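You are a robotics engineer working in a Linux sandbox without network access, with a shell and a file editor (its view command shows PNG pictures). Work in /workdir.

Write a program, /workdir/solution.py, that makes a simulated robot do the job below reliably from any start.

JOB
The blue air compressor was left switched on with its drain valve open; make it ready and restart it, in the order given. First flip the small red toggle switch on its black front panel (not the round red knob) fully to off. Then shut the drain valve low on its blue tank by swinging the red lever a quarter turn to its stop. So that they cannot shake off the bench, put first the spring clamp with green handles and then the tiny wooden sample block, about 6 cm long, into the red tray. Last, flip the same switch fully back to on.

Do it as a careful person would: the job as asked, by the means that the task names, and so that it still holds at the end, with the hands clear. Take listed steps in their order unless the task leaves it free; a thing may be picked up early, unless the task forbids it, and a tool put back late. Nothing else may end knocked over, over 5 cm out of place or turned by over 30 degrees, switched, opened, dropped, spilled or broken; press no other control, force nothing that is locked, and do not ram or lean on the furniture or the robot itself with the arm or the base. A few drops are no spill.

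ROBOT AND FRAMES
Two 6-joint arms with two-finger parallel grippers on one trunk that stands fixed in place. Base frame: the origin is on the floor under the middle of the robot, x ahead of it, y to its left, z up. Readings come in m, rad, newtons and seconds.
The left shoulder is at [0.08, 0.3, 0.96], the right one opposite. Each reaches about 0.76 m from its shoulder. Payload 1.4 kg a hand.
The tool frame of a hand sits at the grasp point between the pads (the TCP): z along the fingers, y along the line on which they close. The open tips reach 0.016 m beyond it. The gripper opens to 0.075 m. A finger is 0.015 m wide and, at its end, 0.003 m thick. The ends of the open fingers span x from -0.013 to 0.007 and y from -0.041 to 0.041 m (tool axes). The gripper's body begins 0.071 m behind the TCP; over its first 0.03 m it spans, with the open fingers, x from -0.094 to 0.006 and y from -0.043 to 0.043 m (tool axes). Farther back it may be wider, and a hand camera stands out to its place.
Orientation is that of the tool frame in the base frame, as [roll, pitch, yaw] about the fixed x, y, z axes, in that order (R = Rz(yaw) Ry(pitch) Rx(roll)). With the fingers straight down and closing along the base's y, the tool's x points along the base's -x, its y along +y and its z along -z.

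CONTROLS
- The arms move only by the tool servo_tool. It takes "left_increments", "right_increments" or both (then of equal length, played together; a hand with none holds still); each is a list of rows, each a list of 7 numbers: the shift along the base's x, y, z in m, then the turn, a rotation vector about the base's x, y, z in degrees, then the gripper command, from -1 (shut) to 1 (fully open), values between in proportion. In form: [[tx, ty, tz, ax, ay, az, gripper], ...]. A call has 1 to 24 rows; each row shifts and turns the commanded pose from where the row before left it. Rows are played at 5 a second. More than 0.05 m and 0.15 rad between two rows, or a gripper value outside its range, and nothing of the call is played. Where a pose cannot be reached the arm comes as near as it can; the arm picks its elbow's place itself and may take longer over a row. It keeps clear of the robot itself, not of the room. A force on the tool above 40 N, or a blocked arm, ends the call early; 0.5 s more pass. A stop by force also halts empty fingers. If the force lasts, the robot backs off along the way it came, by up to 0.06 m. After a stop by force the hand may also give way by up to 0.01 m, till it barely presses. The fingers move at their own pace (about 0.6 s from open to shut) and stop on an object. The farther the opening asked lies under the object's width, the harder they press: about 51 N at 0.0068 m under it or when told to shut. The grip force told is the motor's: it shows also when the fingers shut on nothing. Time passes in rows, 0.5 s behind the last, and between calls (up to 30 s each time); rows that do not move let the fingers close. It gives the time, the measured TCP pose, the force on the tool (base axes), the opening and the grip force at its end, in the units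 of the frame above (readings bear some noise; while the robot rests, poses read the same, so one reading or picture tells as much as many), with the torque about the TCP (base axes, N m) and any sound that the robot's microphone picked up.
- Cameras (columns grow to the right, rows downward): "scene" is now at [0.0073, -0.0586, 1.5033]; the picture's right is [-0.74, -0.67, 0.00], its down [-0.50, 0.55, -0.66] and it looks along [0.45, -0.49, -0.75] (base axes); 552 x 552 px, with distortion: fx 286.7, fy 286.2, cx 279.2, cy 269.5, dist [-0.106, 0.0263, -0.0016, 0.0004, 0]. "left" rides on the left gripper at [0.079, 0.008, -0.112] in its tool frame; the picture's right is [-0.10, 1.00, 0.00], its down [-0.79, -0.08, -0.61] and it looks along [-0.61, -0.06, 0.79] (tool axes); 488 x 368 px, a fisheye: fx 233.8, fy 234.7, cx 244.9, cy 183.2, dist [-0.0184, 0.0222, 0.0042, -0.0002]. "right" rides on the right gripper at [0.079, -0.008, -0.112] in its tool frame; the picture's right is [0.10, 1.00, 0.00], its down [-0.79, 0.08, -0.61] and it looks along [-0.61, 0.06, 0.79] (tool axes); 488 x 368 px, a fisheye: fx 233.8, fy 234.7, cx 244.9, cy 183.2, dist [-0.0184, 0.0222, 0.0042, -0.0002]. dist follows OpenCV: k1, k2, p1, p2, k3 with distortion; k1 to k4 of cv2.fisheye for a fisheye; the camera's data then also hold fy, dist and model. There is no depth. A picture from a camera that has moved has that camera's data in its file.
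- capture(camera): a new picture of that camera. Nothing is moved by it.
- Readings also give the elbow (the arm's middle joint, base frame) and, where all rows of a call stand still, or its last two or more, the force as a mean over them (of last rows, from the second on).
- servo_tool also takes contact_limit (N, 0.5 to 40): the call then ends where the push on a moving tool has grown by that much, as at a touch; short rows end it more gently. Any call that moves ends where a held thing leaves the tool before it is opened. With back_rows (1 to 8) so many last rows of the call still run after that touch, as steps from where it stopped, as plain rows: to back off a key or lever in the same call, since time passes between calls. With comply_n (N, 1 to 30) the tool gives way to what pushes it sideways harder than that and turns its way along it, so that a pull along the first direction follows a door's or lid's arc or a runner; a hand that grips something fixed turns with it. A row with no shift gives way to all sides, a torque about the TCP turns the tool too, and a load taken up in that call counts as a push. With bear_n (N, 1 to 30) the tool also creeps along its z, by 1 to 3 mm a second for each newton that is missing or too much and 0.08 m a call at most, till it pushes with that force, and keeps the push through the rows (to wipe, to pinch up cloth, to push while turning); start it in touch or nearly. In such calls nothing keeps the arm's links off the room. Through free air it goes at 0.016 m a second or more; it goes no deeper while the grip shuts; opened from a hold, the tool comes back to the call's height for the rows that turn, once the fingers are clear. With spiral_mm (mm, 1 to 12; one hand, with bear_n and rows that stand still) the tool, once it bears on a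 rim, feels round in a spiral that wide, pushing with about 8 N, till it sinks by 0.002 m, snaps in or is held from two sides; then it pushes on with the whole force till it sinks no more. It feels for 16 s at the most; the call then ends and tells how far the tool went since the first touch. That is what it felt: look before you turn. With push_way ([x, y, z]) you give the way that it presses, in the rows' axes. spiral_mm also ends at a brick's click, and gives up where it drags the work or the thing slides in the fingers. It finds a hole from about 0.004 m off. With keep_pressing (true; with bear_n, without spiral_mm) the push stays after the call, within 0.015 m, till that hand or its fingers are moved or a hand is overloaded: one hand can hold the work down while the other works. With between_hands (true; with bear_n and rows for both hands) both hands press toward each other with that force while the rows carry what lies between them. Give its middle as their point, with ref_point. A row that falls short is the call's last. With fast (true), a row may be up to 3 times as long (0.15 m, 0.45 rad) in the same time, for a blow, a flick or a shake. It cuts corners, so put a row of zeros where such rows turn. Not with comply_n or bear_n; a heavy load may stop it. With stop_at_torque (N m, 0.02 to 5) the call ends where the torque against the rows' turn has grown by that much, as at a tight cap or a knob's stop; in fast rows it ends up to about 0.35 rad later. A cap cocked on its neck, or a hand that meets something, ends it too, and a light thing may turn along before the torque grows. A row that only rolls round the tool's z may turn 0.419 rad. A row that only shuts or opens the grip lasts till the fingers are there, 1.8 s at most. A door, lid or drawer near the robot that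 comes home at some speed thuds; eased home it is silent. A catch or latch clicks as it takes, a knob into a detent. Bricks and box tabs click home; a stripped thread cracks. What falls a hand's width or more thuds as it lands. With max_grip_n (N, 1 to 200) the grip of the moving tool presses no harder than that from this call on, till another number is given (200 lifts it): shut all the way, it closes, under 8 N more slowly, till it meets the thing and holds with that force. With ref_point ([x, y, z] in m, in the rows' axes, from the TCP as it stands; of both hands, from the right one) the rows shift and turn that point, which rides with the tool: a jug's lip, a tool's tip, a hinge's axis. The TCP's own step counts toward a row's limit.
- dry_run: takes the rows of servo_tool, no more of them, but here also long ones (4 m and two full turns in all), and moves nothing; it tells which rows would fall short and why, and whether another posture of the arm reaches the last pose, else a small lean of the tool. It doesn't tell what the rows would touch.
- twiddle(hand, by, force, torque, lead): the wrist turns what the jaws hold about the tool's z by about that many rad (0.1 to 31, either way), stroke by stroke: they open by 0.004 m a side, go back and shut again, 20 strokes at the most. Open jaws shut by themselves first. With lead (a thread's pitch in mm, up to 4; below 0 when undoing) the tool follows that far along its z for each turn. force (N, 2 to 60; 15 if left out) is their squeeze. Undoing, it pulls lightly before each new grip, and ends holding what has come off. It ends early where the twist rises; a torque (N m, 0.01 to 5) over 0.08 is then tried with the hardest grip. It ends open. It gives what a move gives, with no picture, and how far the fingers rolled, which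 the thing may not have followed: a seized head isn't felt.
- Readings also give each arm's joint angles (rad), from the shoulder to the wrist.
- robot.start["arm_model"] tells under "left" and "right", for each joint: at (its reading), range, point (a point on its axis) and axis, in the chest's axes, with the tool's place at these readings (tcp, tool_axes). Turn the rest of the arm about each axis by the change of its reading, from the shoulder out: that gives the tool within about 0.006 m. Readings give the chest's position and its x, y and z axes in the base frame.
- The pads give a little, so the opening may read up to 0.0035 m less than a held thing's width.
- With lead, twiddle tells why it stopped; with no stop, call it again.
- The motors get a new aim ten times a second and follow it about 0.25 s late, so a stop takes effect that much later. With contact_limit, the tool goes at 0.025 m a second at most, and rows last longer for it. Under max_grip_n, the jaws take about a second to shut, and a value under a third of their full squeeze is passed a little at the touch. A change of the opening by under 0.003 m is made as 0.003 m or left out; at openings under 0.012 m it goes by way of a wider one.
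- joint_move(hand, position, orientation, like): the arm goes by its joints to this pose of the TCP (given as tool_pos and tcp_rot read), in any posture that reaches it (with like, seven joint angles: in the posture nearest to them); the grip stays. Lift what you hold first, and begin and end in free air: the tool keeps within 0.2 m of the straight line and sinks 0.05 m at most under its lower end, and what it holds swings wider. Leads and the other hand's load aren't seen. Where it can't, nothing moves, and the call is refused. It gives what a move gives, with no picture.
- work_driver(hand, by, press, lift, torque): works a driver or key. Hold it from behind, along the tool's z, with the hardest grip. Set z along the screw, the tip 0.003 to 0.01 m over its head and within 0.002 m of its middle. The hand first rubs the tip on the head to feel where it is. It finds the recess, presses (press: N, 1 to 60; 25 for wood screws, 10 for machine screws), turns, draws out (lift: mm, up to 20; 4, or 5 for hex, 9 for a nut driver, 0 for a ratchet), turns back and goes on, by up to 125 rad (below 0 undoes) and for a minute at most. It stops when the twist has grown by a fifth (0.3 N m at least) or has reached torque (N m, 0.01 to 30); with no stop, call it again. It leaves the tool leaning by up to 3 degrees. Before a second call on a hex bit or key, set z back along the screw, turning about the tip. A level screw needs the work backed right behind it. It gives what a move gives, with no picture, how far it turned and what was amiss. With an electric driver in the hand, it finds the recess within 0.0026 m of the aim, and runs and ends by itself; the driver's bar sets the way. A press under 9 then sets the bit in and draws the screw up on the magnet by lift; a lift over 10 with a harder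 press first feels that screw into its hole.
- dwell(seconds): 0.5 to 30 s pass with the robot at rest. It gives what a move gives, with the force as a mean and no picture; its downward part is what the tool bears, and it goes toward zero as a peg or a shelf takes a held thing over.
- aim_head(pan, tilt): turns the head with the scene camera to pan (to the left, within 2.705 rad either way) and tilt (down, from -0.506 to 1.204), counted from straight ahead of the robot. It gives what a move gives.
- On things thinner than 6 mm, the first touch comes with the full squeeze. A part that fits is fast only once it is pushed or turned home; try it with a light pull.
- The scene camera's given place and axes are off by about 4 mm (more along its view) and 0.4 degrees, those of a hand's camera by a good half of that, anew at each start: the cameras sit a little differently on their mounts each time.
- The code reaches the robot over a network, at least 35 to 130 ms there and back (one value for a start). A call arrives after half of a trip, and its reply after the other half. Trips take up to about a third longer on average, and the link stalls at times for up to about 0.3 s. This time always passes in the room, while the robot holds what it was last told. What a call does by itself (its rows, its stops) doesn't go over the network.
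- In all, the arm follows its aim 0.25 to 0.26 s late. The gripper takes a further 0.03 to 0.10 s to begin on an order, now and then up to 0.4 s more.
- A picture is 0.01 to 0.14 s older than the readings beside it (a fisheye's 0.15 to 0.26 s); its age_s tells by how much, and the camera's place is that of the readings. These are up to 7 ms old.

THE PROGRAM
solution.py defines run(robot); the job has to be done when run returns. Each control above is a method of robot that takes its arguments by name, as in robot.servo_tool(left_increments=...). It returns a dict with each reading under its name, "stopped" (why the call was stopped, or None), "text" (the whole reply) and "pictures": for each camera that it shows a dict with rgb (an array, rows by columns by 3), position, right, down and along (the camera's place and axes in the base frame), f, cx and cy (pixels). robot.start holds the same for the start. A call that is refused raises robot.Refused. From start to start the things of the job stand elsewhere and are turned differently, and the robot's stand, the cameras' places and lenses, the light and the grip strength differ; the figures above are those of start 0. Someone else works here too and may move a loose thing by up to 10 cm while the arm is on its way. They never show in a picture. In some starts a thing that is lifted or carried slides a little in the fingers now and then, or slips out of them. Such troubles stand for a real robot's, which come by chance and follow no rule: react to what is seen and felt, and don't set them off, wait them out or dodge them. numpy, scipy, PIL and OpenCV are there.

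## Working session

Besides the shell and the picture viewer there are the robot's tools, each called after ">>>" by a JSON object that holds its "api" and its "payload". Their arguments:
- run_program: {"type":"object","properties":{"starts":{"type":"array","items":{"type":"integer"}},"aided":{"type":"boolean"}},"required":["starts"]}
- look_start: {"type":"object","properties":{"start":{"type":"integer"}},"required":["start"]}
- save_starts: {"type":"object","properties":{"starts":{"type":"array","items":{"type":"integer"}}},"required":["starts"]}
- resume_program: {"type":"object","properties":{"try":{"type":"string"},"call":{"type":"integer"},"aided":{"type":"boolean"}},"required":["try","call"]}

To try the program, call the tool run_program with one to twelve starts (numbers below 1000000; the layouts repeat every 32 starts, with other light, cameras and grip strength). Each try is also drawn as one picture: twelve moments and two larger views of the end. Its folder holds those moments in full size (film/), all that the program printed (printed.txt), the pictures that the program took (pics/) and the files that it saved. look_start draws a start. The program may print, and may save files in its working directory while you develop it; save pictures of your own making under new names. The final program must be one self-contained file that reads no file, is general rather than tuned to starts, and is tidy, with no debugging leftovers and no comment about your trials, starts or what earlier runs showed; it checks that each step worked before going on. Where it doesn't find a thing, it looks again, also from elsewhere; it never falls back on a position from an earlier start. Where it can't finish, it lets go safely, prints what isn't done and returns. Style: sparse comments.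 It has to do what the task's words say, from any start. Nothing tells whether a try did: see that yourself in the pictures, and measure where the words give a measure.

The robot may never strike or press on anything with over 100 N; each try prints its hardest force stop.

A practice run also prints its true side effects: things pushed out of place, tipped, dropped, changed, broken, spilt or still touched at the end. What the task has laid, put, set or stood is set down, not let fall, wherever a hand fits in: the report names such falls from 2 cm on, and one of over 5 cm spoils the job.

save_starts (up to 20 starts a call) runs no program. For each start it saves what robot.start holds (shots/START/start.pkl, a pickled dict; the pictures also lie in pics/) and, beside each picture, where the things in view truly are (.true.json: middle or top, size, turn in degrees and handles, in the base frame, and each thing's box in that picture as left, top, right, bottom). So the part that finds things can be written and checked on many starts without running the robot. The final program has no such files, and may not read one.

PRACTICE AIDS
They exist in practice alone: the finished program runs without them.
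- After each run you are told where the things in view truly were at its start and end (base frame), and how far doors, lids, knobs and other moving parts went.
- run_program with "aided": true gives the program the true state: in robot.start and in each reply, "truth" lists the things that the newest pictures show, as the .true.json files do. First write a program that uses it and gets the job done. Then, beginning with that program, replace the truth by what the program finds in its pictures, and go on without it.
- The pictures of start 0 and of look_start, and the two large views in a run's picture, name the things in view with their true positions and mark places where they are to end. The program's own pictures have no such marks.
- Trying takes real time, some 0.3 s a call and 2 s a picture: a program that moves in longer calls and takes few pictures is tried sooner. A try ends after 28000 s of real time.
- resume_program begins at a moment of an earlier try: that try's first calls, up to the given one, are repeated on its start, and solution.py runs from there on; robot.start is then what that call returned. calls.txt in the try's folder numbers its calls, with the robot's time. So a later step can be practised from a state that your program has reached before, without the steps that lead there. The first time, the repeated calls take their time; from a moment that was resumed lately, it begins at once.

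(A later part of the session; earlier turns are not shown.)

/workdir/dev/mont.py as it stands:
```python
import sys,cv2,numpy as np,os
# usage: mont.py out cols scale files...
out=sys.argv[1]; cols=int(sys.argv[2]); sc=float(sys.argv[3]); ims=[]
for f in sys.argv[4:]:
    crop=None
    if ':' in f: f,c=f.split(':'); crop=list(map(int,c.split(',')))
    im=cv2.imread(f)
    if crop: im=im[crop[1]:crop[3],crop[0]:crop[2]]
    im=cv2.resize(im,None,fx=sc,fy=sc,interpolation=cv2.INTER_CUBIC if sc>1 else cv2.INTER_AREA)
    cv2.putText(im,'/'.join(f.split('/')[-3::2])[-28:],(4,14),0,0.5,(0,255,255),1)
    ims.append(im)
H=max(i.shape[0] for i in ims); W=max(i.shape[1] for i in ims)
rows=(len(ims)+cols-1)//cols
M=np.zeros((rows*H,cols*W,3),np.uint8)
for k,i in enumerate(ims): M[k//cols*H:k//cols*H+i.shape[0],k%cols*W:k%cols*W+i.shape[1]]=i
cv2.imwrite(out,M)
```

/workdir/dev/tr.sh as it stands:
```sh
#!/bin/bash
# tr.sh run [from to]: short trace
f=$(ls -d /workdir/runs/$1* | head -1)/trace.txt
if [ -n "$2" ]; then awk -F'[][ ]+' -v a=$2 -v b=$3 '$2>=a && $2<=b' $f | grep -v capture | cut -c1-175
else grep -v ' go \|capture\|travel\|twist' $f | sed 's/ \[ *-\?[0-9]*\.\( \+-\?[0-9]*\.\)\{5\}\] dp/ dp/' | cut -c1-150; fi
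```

View /workdir/runs/016_start11/film.png

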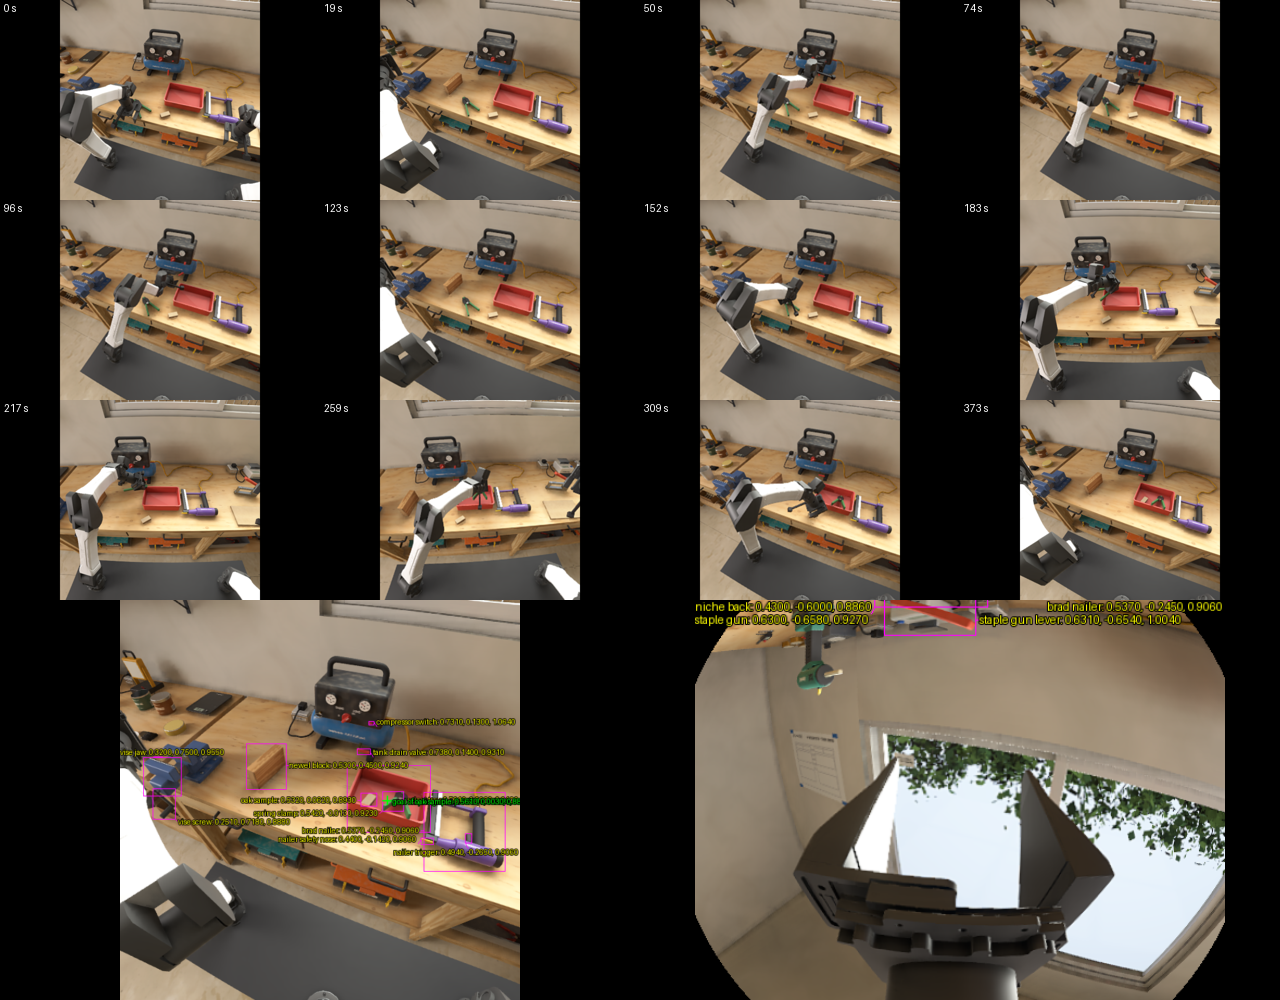

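```bash
cd /workdir && ls runs/016_start11/ | tr '\n' ' '; cd dev && python mont.py /tmp/a.png 4 0.8 $(ls ../runs/016_start11/fit_{091,094}_clamp.jpg ../runs/016_start11/fit_{106,112,132,141,165,194}_miss.jpg ../runs/016_start11/fit_{138,154,192}_tray.jpg ../runs/016_start11/fit_168_clamp.jpg | sort); ./tr.sh 016_start11 88 130
```

```text
calls.txt film film.png fit_010_block.jpg fit_010_clamp.jpg fit_010_tray.jpg fit_013_panel.jpg fit_016_panel.jpg fit_020_panel.jpg fit_037_panel.jpg fit_040_panel.jpg fit_043_panel.jpg fit_063_panel.jpg fit_066_panel.jpg fit_069_panel.jpg fit_083_panel.jpg fit_088_block.jpg fit_088_clamp.jpg fit_088_timber.jpg fit_088_tray.jpg fit_091_clamp.jpg fit_091_timber.jpg fit_094_clamp.jpg fit_106_miss.jpg fit_109_tray.jpg fit_112_miss.jpg fit_115_tray.jpg fit_118_miss.jpg fit_121_tray.jpg fit_132_miss.jpg fit_135_tray.jpg fit_138_tray.jpg fit_141_miss.jpg fit_144_tray.jpg fit_154_tray.jpg fit_165_miss.jpg fit_168_clamp.jpg fit_173_block.jpg fit_173_tray.jpg fit_176_block.jpg fit_183_block.jpg fit_192_tray.jpg fit_194_miss.jpg fit_204_block.jpg fit_207_panel.jpg fit_210_panel.jpg fit_226_panel.jpg log.pkl look_091.pkl look_094.pkl look_106.pkl look_112.pkl look_118.pkl look_132.pkl look_138.pkl look_141.pkl look_154.pkl look_165.pkl look_168.pkl look_176.pkl look_183.pkl look_192.pkl look_194.pkl look_204.pkl pics printed.txt solution.py trace.txt [ 88 125.6] spot tray [1. 0. 0. 0.] off -3 0 -0
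[ 88 125.6] spot timber [0.67 0.   0.   0.  ] off -6 -3 4
[ 88 125.6] spot block [1. 1. 0. 0.] off -3 -0 -0
[ 88 125.6] spot clamp [0.91 0.   0.   0.  ] off -5 -3 0
[ 88 125.6] carry clamp left cost 6.24 pick 1.24 lay 5.00 (best 4.44) lean -48 width 0.041  
[ 88 125.6]  travel left 3 cost 0.11 margin 0.033
[ 89 143.0]   go l 0 [ 1.1 -1.1 -0.1] 0.5 deg moved [-1561.   342.    75.   545.  -857. -1495.] lag [ 0.  6. -7.  7. -7. -8.]
[ 91 144.1] look clamp left 1.05 marks 5 [-30. -57.  -0.  10.  13. -60.] dp [ -5. -10.  15.] change [11.  6. -1.] off 6 3 -1
[ 91 144.1] spot timber [0.9  0.89 0.85 0.  ] off 0 1 -2
[ 91 144.1]  travel left 3 cost 0.42 margin 0.000
[ 92 148.8]   go l 0 [-1.9  1.1 -2.3] 0.7 deg moved [ 346.  264.   16. -415.   55.  525.] lag [  2.  10.   5. -13.   8.   2.]
[ 94 149.9] look clamp left 0.66 marks 5 [-39. -84.  10.  67.   5. -86.] dp [-11. -14.  20.] change [ 6. 10.  4.] off 12 12 3
[ 95 152.2]   go l 0 [ 2.  -1.9 -1.5] 0.3 deg moved [ 34. 112. -71. -14.   2. -30.] lag [  5.   5.  -4. -10.   3.  -3.]
[ 96 153.2]   go l 1 [0.1 0.7 0.7] 0.2 deg moved [  4. -12.   8.  -2.  -2.  10.] lag [  3. -13.   7.   9.  -5.  -2.]
[ 97 154.4]   go l 0 [ 2.4  0.8 10.4] 1.2 deg moved [ -3.  55. -15.  19. -14.  -6.] lag [ 5. 28.  5. -4.  8. -5.]
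[ 98 155.4]   go l 0 [2.5 0.7 9.8] 1.3 deg moved [-4.  6. -3.  1. -8. 10.] lag [ 10.  41.  23. -26.  29. -15.]
[ 99 156.4]   go l 1 [2.5 0.4 9.3] 1.2 deg moved [-0.  3. -2.  4.  1. -4.] lag [ 16.  51.  41. -43.  49. -20.]
[100 157.4]   go l 2 [ 2.5 -0.   8.8] 2.0 deg moved [ -5.  -4.  15. -22. -10.   4.] lag [ 26.  66.  43. -39.  79. -30.]
[100 157.4] BLOCKED
[102 159.8] gripped clamp 0.0429 [ 2.  1. 10.] [-0.8 -0.5 -0.5]
[103 161.8]   go l 0 [-1.6 -0.4 -3.9] 0.8 deg moved [   2. -277.    4.    6.   10.   -5.] lag [  1. -18.  -8.  -1.  -1.  -2.]
[103 161.8] lifted clamp 0.0429
[103 161.8] berth [ 0.03  -0.045  3.665] 5.00
[103 161.8]  travel left 3 cost 0.15 margin 0.032
[104 169.8]   go l 0 [ -0.6   3.4 -16.7] 2.6 deg moved [-152.  509. -601. -191. 1262. 1535.] lag [ -3.   6. -11. -26.   7.   5.]
[106 170.9] look tray NOT SEEN 0.61
[109 174.0] spot tray [0.84 0.   0.   0.  ] off -2 0 0
[109 174.0] berth [ 0.03  -0.045  3.665] 4.91
[109 174.0]  travel left 2 cost 0.02 margin 0.020
[110 178.8]   go l 0 [ 0.5 -1.5 -2.3] 0.3 deg moved [ -5. -16.  -6. -18.   8.   3.] lag [ -2. -24.  -8. -24.   3.   6.]
[112 179.8] look tray NOT SEEN 0.57
[115 182.9] spot tray [0.83 0.82 0.   0.  ] off -2 0 0
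[115 182.9] berth [ 0.03  -0.045  3.665] 4.90
[115 182.9]  travel left 2 cost 0.01 margin 0.030
[116 188.4]   go l 0 [ 2.1 -0.6  3.2] 0.6 deg moved [ 4. -7. -1. -6.  1. -1.] lag [  2. -26.   8. -21.  -0.   4.]
[118 189.5] look tray NOT SEEN 0.57
[121 192.3] spot tray [0.84 0.   0.   0.  ] off -2 0 0
[121 192.3] berth [ 0.03  -0.045  3.665] 4.90
[121 192.3]  travel left 3 cost 0.13 margin 0.011
[122 198.3]   go l 0 [  1.6   1.  -11.9] 1.2 deg moved [ -97.  505. -655.  259.  -69.  -84.] lag [ -1.   2.  18. -17.  -1.  -2.]
[123 199.4]   go l 1 [-1.9  1.7 -8.9] 1.0 deg moved [ -2. -27.  40. -15.  -1.   1.] lag [ -3. -24.  -7. -10.  -1.   2.]
[124 200.4]   go l 2 [0.2 0.4 2.7] 0.1 deg moved [ -0.   2. -40.  23.   2.   4.] lag [ -4. -26.   9. -24.  -3.   1.]
[125 202.4]   go l 0 [ 1.4 -1.3 -0.3] 0.2 deg moved [-2. 99. -5. -6. -4.  1.] lag [ -3.  18.  30. -31.  -1.   0.]
[126 203.3]   go l 0 [ 0.5 -0.9  0.2] 0.6 deg moved [ -0. -22.  46. -34.  -1.  -4.] lag [ -1. -13.   5.  -5.   2.   3.]
[127 204.9]   go l 0 [ 9.1 -6.5 29. ] 4.0 deg moved [  1.  34. -53.   9.  12.   2.] lag [-1. 48. 33. 13. -7.  5.]
[127 204.9] BLOCKED
[128 206.2] NOT DOWN [ 8. -7. 26.] [ 8.5 -3.2  1.1]
[129 207.8]   go l 0 [-2.8  3.6 -8.8] 1.6 deg moved [  3. -93.   9.  16.   1.   1.] lag [ -2. -22.  -9.  -8.  -2.   3.]
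[129 207.8] berth [-0.     0.015  3.142] 7.87
[129 207.8]  travel left 3 cost 0.22 margin 0.007
[130 213.3]   go l 0 [1.7 0.3 2.4] 0.5 deg moved [ 296. -196.   34.  578.  401.  888.] lag [  1. -27.  15. -15.   9.   5.]
```

View /tmp/a.png

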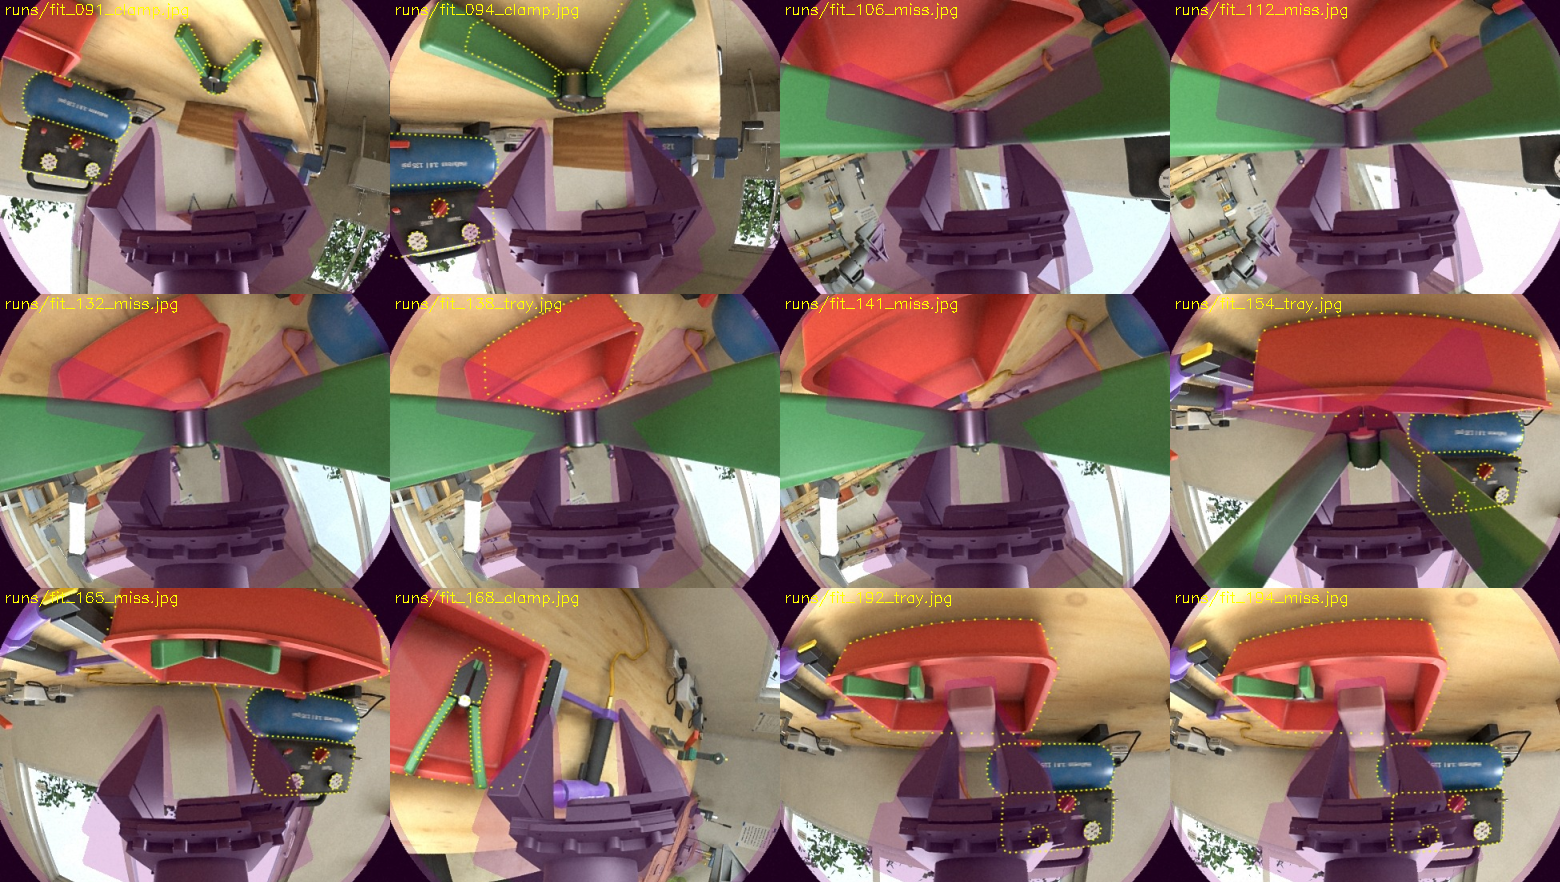

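```bash
cd /workdir && for r in runs/015_* runs/016_*; do echo "== $r"; grep -h 'carry\|look clamp\|look tray\|look block\|gripped\|down \|NOT DOWN\|BLOCKED\|STOPPED' $r/trace.txt | sed 's/ \[ *-\?[0-9]*\.\( \+-\?[0-9]*\.\)\{5\}\] dp/ dp/; s/change \[[^]]*\]//; s/dp \[[^]]*\]//; s/ \+/ /g' | sed 's/^\[ *\([0-9]*\) [0-9.]*\]/\1/' | awk '/carry clamp/{p=1} /carry block/{p=0} p' | cut -c1-110; done 2>&1 | head -190
```

```text
== runs/015_start1
108 carry clamp left cost 3.54 pick 0.51 lay 3.03 (best 3.03) lean -32 width 0.041 
111 look clamp left 1.07 marks 6 off 8 2 1
114 look clamp left 1.08 marks 6 off 9 2 1
121 gripped clamp 0.0416 [-0. -0. 1.] [ 0.1 -0.1 -0.1]
125 look tray left 1.10 marks 0 off 6 4 -0
133 down 0.0416 [-0. -1. 0.] [ 2.9 -0.8 3.3]
138 look clamp left 1.08 marks 0 off 9 2 -0
== runs/015_start10
83 carry clamp right cost 2.54 pick 0.22 lay 2.32 (best 1.46) lean -8 width 0.041 
86 look clamp right 0.88 marks 0 off -18 15 0
89 look clamp right 1.04 marks 5 off -9 -3 0
92 look clamp right 1.03 marks 5 off -8 -6 0
96 look clamp right 1.01 marks 0 off -5 -2 0
101 gripped clamp 0.0413 [ 2. -1. 1.] [ 6.8 -0.7 4.1]
105 look tray right 1.15 marks 0 off -2 -4 1
110 down 0.0413 [-1. -1. -5.] [-8.1 6.8 -1.6]
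115 look clamp right 1.05 marks 6 off -2 -3 2
== runs/015_start12
87 carry clamp left cost 2.06 pick 0.67 lay 1.40 (best 1.40) lean -40 width 0.041 
90 look clamp left 1.02 marks 6 off 11 3 -0
96 look clamp left 1.10 marks 6 off 13 0 -0
100 gripped clamp 0.0408 [-0. -0. -1.] [-2.2 -3.4 -0.7]
104 look tray left 1.06 marks 0 off 12 -8 1
112 down 0.0408 [ 1. -0. 3.] [-13.1 -5.8 -2.5]
117 look clamp left 1.06 marks 0 off 11 -13 1
== runs/015_start25
123 carry clamp left cost 5.23 pick 0.28 lay inf (best 2.64) lean -16 width 0.041 RELAY
126 look clamp left 0.95 marks 6 off -2 7 0
129 look clamp left 0.73 marks 6 off -2 10 1
129 carry clamp left cost 5.81 pick 0.86 lay inf (best 2.64) lean -32 width 0.041 RELAY
132 look clamp left 1.01 marks 6 off 1 8 0
135 look clamp left 0.94 marks 6 off -1 9 2
142 gripped clamp 0.0406 [-1. -1. 1.] [ 0.8 -0.3 3.7]
148 down 0.0406 [ 3. -2. 12.] [-4.7 2.8 7.3]
153 look clamp left 1.03 marks 6 off -1 4 2
153 carry clamp right cost 3.18 pick 0.54 lay 2.64 (best 2.64) lean -32 width 0.041 
157 look clamp right 1.07 marks 0 off -1 5 1
160 look clamp right 1.03 marks 0 off -2 4 1
164 gripped clamp 0.0413 [ 2. 0. -2.] [-1.8 -1.9 1. ]
168 look tray right 1.08 marks 0 off 2 1 1
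174 down 0.0413 [-1. -0. -5.] [-12.7 -4.6 -2.5]
179 look clamp right 1.04 marks 6 off -3 2 0
== runs/015_start26
85 carry clamp left cost 5.92 pick 0.20 lay inf (best 3.40) lean 0 width 0.041 RELAY
88 look clamp left 0.97 marks 6 off -4 2 0
91 look clamp left 0.99 marks 6 off -5 2 -0
99 gripped clamp 0.0411 [-0. 0. 2.] [ 4.1 0. -0.4]
106 down 0.0411 [ 2. -2. 3.] [-4.7 2.8 3.4]
111 look clamp left 0.99 marks 6 off -1 5 -0
111 carry clamp left cost 3.92 pick 0.51 lay 3.40 (best 3.40) lean -32 width 0.041 
115 look clamp left 1.10 marks 6 off 1 5 1
119 look clamp left 0.82 marks 5 off 1 7 -0
122 look clamp left 1.09 marks 5 off 3 8 -0
125 look clamp left 1.08 marks 0 off 4 9 -1
132 gripped clamp 0.0428 [-1. 0. -2.] [ 0.1 -0.8 2. ]
133 STOPPED stopped in row 6 (left hand): the held thing left the tool; the commanded pose is now the measured
138 carry clamp left cost 4.64 pick 0.86 lay 3.78 (best 3.78) lean -32 width 0.041 
141 look clamp left 1.09 marks 5 off 4 8 0
144 look clamp left 1.11 marks 5 off 5 9 0
148 gripped clamp 0.0425 [-0. -1. -0.] [-0.7 0.5 0.8]
153 look tray left 1.10 marks 0 off 3 4 -1
159 down 0.0415 [ 1. -1. 3.] [-11.9 2.9 -0.3]
164 look clamp left 1.11 marks 6 off 5 6 -1
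172 look block left 1.13 marks 6 off 4 3 0
175 look block left 1.14 marks 6 off 4 3 0
178 look block left 1.12 marks 6 off 4 3 1
181 look block left 1.13 marks 6 off 4 3 1
184 look block left 1.14 marks 6 off 4 3 1
187 look block left 1.13 marks 6 off 4 2 1
190 look block left 1.12 marks 6 off 4 3 1
193 look block left 1.13 marks 6 off 4 3 1
196 look block left 1.13 marks 6 off 4 3 1
199 look block left 1.13 marks 6 off 5 3 1
== runs/015_start30
86 carry clamp left cost 4.78 pick 0.38 lay inf (best 2.32) lean -24 width 0.041 RELAY
89 look clamp left 1.05 marks 6 off 6 2 -1
92 look clamp left 0.68 marks 6 off 3 3 -1
95 look clamp left 1.05 marks 6 off 5 4 -1
98 look clamp left 0.94 marks 6 off 0 1 -1
107 gripped clamp 0.0408 [ 0. -0. 1.] [ 2.2 -0.9 3.3]
112 down 0.0408 [-1. 1. -0.] [ 1.5 -2. 3.7]
117 look clamp left 1.00 marks 6 off 2 2 -1
117 carry clamp right cost 2.60 pick 0.28 lay 2.32 (best 2.32) lean 16 width 0.041 
122 look clamp right 1.02 marks 0 off 2 3 -2
125 look clamp right 1.04 marks 0 off 3 1 -2
131 gripped clamp 0.0419 [2. 1. 6.] [3. 6. 2.3]
136 look tray right 1.15 marks 0 off 2 1 -2
141 down 0.0418 [2. 1. 3.] [ 0.9 -0.5 1.3]
146 look clamp right 0.98 marks 6 off 3 -0 -1
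== runs/015_start7
84 carry clamp left cost 1.84 pick 0.72 lay 1.11 (best 0.00) lean -32 width 0.041 
87 look clamp left 1.02 marks 6 off -1 2 -0
90 look clamp left 0.89 marks 6 off -5 3 -1
98 gripped clamp 0.0428 [-1. -1. -1.] [-1.6 -0.2 -0.4]
102 look tray left 1.15 marks 0 off -3 5 -2
107 down 0.0428 [ 2. -0. -1.] [-12.6 -3.9 -2. ]
112 look clamp left 0.92 marks 0 off -9 10 -1
123 look block NOT SEEN 0.47
138 look block NOT SEEN 0.47
153 look block NOT SEEN 0.38
156 look block left 0.88 marks 6 off -2 -12 -1
== runs/015_start9
89 carry clamp right cost 2.05 pick 0.38 lay 1.67 (best 1.00) lean -24 width 0.041 
92 look clamp right 1.12 marks 5 off 8 1 1
97 look clamp right 1.08 marks 5 off 9 -1 1
105 gripped clamp 0.0414 [1. 1. 2.] [6. 4.2 0. ]
109 look tray right 1.12 marks 5 off 11 -3 1
114 down 0.0414 [-0. 1. -4.] [-14.2 -1.7 -3.2]
119 look clamp right 1.06 marks 6 off 10 4 0
== runs/016_start11
88 carry clamp left cost 6.24 pick 1.24 lay 5.00 (best 4.44) lean -48 width 0.041 
91 look clamp left 1.05 marks 5 off 6 3 -1
94 look clamp left 0.66 marks 5 off 12 12 3
100 BLOCKED
102 gripped clamp 0.0429 [ 2. 1. 10.] [-0.8 -0.5 -0.5]
106 look tray NOT SEEN 0.61
112 look tray NOT SEEN 0.57
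118 look tray NOT SEEN 0.57
127 BLOCKED
128 NOT DOWN [ 8. -7. 26.] [ 8.5 -3.2 1.1]
132 look tray NOT SEEN 0.43
138 look tray left 0.66 marks 0 off -18 -41 8
141 look tray NOT SEEN 0.53
149 BLOCKED
150 NOT DOWN [ 8. -6. 44.] [10. -2.7 2.6]
154 look tray left 1.11 marks 5 off -2 -0 -1
160 down 0.0429 [ 6. -5. 6.] [-10.1 8. 1.5]
165 look clamp NOT SEEN 0.15
168 look clamp left 0.68 marks 6 off 10 -4 3
== runs/016_start20
121 carry clamp left cost 6.32 pick 0.28 lay 6.05 (best 4.76) lean 16 width 0.041 
125 look clamp left 1.08 marks 6 off -8 0 -0
128 look clamp left 1.01 marks 6 off -6 1 -0
136 gripped clamp 0.0426 [ 4. -2. 1.] [ 1. -0.6 3. ]
141 look tray left 1.15 marks 5 off -5 5 -0
148 down 0.0426 [ 3. -1. 14.] [-10.7 3.2 2.6]
153 look clamp left 1.00 marks 6 off -4 3 1
== runs/016_start22
91 carry clamp left cost 6.33 pick 0.20 lay inf (best 3.20) lean 0 width 0.041 RELAY
95 look clamp left 1.05 marks 6 off 2 -5 0
99 look clamp left 1.12 marks 0 off 2 -4 0
105 gripped clamp 0.0417 [ 0. 1. -1.] [-3.8 0.5 0. ]
113 down 0.0417 [ 3. -1. 1.] [-8.1 2.9 1.6]
118 look clamp left 1.03 marks 6 off 0 -2 0
118 carry clamp right cost 4.33 pick 0.63 lay 3.70 (best 3.20) lean -24 width 0.041 
122 look clamp right 1.09 marks 6 off 1 -0 1
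125 look clamp right 1.11 marks 6 off 1 0 0
132 gripped clamp 0.0429 [-0. -0. -1.] [-4.1 -4.2 0.1]
136 look tray right 1.10 marks 0 off 0 -1 -0
142 down 0.0425 [1. 2. 7.] [3.7 0.8 4.3]
147 look clamp right 1.06 marks 6 off 2 2 -0
== runs/016_start24
141 carry clamp right cost 3.83 pick 0.41 lay 3.43 (best 2.40) lean -24 width 0.041 
144 look clamp right 1.04 marks 5 off 1 2 1
148 look clamp right 0.89 marks 5 off 6 10 1
148 carry clamp left cost 4.89 pick 0.28 lay inf (best 2.53) lean -16 width 0.041 RELAY
153 look clamp left 1.01 marks 6 off 2 11 -0
156 look clamp left 0.96 marks 6 off 3 9 -1
162 gripped clamp 0.0411 [ 0. -0. 0.] [ 0. 0. -0.8]
167 down 0.0411 [0. 1. 0.] [-2.4 1.6 1.5]
172 look clamp left 1.02 marks 6 off 2 12 -0
172 carry clamp right cost 2.81 pick 0.28 lay 2.53 (best 2.53) lean -16 width 0.041 
176 look clamp right 1.10 marks 0 off 2 10 1
179 look clamp right 1.10 marks 0 off 3 9 1
183 gripped clamp 0.0416 [-1. 1. 1.] [-1.1 -0.7 2.4]
184 STOPPED stopped in row 6 (right hand): the held thing left the tool; the commanded pose is now the measure
189 carry clamp right cost 3.02 pick 0.28 lay 2.74 (best 2.74) lean -16 width 0.041 
192 look clamp right 1.11 marks 0 off 0 9 0
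195 look clamp right 1.11 marks 0 off 1 8 1
199 gripped clamp 0.0414 [ 0. -0. 2.] [-4.3 -4.3 0.5]
200 STOPPED stopped in row 6 (right hand): the held thing left the tool; the commanded pose is now the measure
205 carry clamp right cost 4.64 pick 0.38 lay 4.27 (best 3.11) lean -24 width 0.041 
208 look clamp right 1.10 marks 5 off 3 9 1
211 look clamp right 1.08 marks 0 off 3 10 1
219 gripped clamp 0.0411 [-3. 1. 2.] [-1.5 -1.4 5.3]
223 look tray right 1.11 marks 0 off 3 12 1
231 down 0.0411 [2. 0. 5.] [-9.2 -1.7 0.5]
236 look clamp right 1.12 marks 6 off 6 15 2
== runs/016_start26
89 carry clamp left cost 6.92 pick 1.23 lay 5.69 (best 4.24) lean -48 width 0.041 
92 look clamp left 0.99 marks 6 off -4 1 0
96 look clamp left 0.88 marks 6 off -2 -1 0
100 gripped clamp 0.0411 [0. 1. 1.] [-2.5 -0.4 0.2]
104 look tray left 1.15 marks 0 off 2 3 1
110 down 0.0411 [ 0. -1. -3.] [-11.4 6. -2. ]
115 look clamp left 0.73 marks 0 off 11 -10 1
== runs/016_start29
104 carry clamp left cost 7.52 pick 1.48 lay 6.04 (best 4.80) lean 40 width 0.041 
108 look clamp left 1.00 marks 5 off 2 6 0
```

```bash
cd /workdir && grep -n -B12 -A12 'STOPPED' runs/016_start20/trace.txt | grep -v capture | cut -c1-200
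```

```text
38-[ 36  68.2] panel left [ -3.  -2.   7.  35.   1. -12.] dp [ -3.  -1. -10.] angles [-24.7  88.4] true -24.0 90.0 [0.8 1.  0.9 1.  0.9 0.9 0.7] [1. 1.]
39-[ 37  69.6]   go l 0 [-1.  -1.3 -2.1] 0.2 deg moved [ -12.  109. -148.   53.  -21.    6.] lag [  1.  22. -24.  17.   0.   3.]
40-[ 38  70.6]   go l 1 [ 0.7  0.4 -0.8] 0.3 deg moved [ 3.  2. -9.  8.  1.  0.] lag [  5.  20. -20.  11.  10.   2.]
42-[ 40  71.7] panel left [ -0. -10.   2.  64.   3. -13.] dp [-3. -0. -9.] angles [-24.8  88.2] true -24.0 90.0 [0.9 1.  0.9 0.8 0.8 0.8 0.6] [1. 1.]
43-[ 41  73.2]   go l 0 [-1.7  1.4 -5.7] 0.7 deg moved [ -3.   9.  18. -36.   1.  -2.] lag [-4. 18. -1. -7. -8.  2.]
44-[ 42  74.3]   go l 1 [1.8 0.5 6.1] 1.0 deg moved [ -4.  -5. -18.  -5. -13.  -0.] lag [ -4. -18. -11.  -1.  -1.   3.]
45-[ 43  75.4]   go l 2 [ 1.2 -0.6 -4.4] 0.7 deg moved [ 1. 11. -2. 18. 10.  3.] lag [-4.  8. 14.  1.  4.  2.]
46-[ 44  76.4]   go l 3 [-1.1 -1.1 -4.4] 0.8 deg moved [-2. -8. 14. -4. -5. -2.] lag [ -1. -20.  10. -13.   1.   2.]
47-[ 45  77.4]   go l 4 [0.8 1.2 6.6] 0.6 deg moved [ 4. -9. -8. -7.  1.  0.] lag [  3. -11. -11. -15.   7.   2.]
48-[ 46  79.2]    ! servo_tool {'stopped in row 5 (left hand)': 'the force on the tool passed its limit at 40 N (the readings are from after the stop); the commanded pose is now the measured one'} sto
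49:[ 46  79.2] STOPPED stopped in row 5 (left hand): the force on the tool passed its limit at 40 N (the readings are from after the stop); the commanded pose is now the measured one
50-[ 47  80.4]   go l 0 [1.2 0.9 0.1] 1.0 deg moved [   5. -106.  178.  -80.   -9.    1.] lag [  6. -19.   5.   3.  22.   1.]
51-[ 47  80.4] stroke valve left from 88: cost 4.35 ypr [ -10.    8. -106.] sw 0 lead 74 turn 40 open 0.071 gaps [ 5. 13. 14.]
52-[ 48  81.8]  travel left 2 cost 0.65 margin 0.004
53-[ 49  82.9]   go l 0 [-0.7  1.  -3.2] 0.4 deg moved [ -16.   18.  125. -211.  -68.   -3.] lag [-4. 11.  2. -5. -5. -3.]
55-[ 51  84.0] panel left [  1.  -9.   3.  56.   3. -11.] dp [-1.  0. -9.] angles [-23.6  88.8] true -24.0 90.0 [0.9 1.  0.9 0.9 0.9 0.8 0.7] [1. 1.]
56-[ 52  85.4]   go l 0 [-1.8 -0.8  1.9] 0.4 deg moved [  -8.   79. -155.   69.   -6.    0.] lag [ -3.  18. -22.  14.  -9.  -6.]
57-[ 53  86.4]   go l 1 [ 0.7 -0.3  0.8] 0.3 deg moved [ -0.   9. -13.   3.  -6.  -4.] lag [ -2.  15. -18.  18.  -6.  -6.]
59-[ 55  87.5] panel left [ 1. -9.  2. 62.  5. -9.] dp [-1.  0. -9.] angles [-26.8  90.7] true -24.0 90.0 [1.  1.  1.  0.6 0.8 0.9 0.6] [1. 1.]
60-[ 56  88.9]   go l 0 [ 0.8  0.5 -0.3] 0.1 deg moved [-0.  1. -1. -1. -1. -1.] lag [-4. 12.  8. 18. -8. -6.]
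61-[ 57  90.3]   go l 0 [-0.   1.4  5.2] 0.6 deg moved [  -1.   87. -172.   74.   -1.   -3.] lag [ -7.  22. -20.  23. -11.  -4.]
```

```bash
cd /workdir/dev && cat t28.py t13.py; python mont.py /tmp/a.png 2 1.6 ../runs/016_start11/fit_091_clamp.jpg ../runs/016_start11/fit_094_clamp.jpg ../runs/016_start26/fit_092_clamp.jpg ../runs/016_start26/fit_096_clamp.jpg
```

```text
from t13 import *
ims=[]
for f in sys.argv[1].split(','):
    w,a,s=replay(f'/workdir/runs/{f}.pkl'.replace(':','/look_')); w.edge=-0.42; n=s['name']
    views=a.look(); marks,error=w.landmarks(a,views,n!='tray')
    th=TRAY if n=='tray' else FORMS[n][0]; near=s['near']; edges,guess=w.edges(th,near),np.r_[error,near]
    x=refine(lambda x:(views(x[:6]),at_pose(edges,x[6:])+marks),guess,guess,np.r_[a.DOUBT,0.006,.006,.06],(22,15)*(th is TRAY)+(10,7,5,3,2))
    v=views(x[:6]); sh=at_pose(edges,x[6:]); print(f,x,versus(n,x[6:]), match(v,sh), w.belief(v,th,x[6:]), rating(v,th,x[6:],0.004*(n!='tray')))
    o=Outline(v,sh,6); uv,nn=o.drawn(sh,v.project); c,seen=o.contrast(v.maps,v.hidden,uv[:,None],nn,2.0); print(np.round(c[seen],1))
    ims.append(draw(v,[sh+marks],2))
tile(ims,2,'/tmp/a.png')
from lib import *
import lib
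def replay(path):
    s=pickle.load(open(path,'rb')); n=int(path.split('start')[1].split('/')[0])
    class R: pass
    r=R(); r.start=start(n%32 if n>71 else n); r.dwell=lambda **k:s['dwell']; r.capture=lambda **k:s['pic']
    w=World(r); w.poses=dict(s['poses']); w.forms={k:v for k,v in dict(tray=TRAY,timber=TIMBER,clamp=CLAMP,block=FORMS['block'][0]).items() if k in w.poses}
    a=w.arms[s['side']=='right']; a.error=s['error']; a.load=s['load']
    if 'camera' in s: a.camera=a.camera.moved(*s['camera'])
    lib.TRUE.clear(); lib.TRUE.update(s['true'])
    return w,a,s
if __name__=='__main__':
  for f in ('142','145'):
    w,a,s=replay(f'/workdir/runs/012_start9/look_{f}.pkl')
    views=a.look(); th=FORMS['block'][0]
    guess=np.r_[a.error,s['near']]
    model=lambda x:(views(x[:6]),at_pose(th.shape,x[6:]))
    x=refine(model,guess,guess,np.r_[a.DOUBT/2,.05,.05,.5],(10,7,5,3,2))
    v,sh=model(x); print(x, rating(v,th,x[6:]), match(v,sh))
    o=Outline(v,sh[:1],3); uv,n=o.drawn(sh[:1],v.project)
    print(np.round(o.contrast(v.maps,v.hidden,uv[:,None],n,2.0)[0][:,0],1))
    c=uv.mean(0).astype(int); im=draw(v,[sh],5,False)[(c[1]-45)*5:(c[1]+45)*5,(c[0]-65)*5:(c[0]+65)*5] if c[1]>45 else draw(v,[sh],5,False)[:450,(c[0]-65)*5:(c[0]+65)*5]
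    cv2.imwrite(f'/tmp/b{f}.png',im)
    print(v.rgb[c[1],c[0]-60:c[0]+60:6].T)
```

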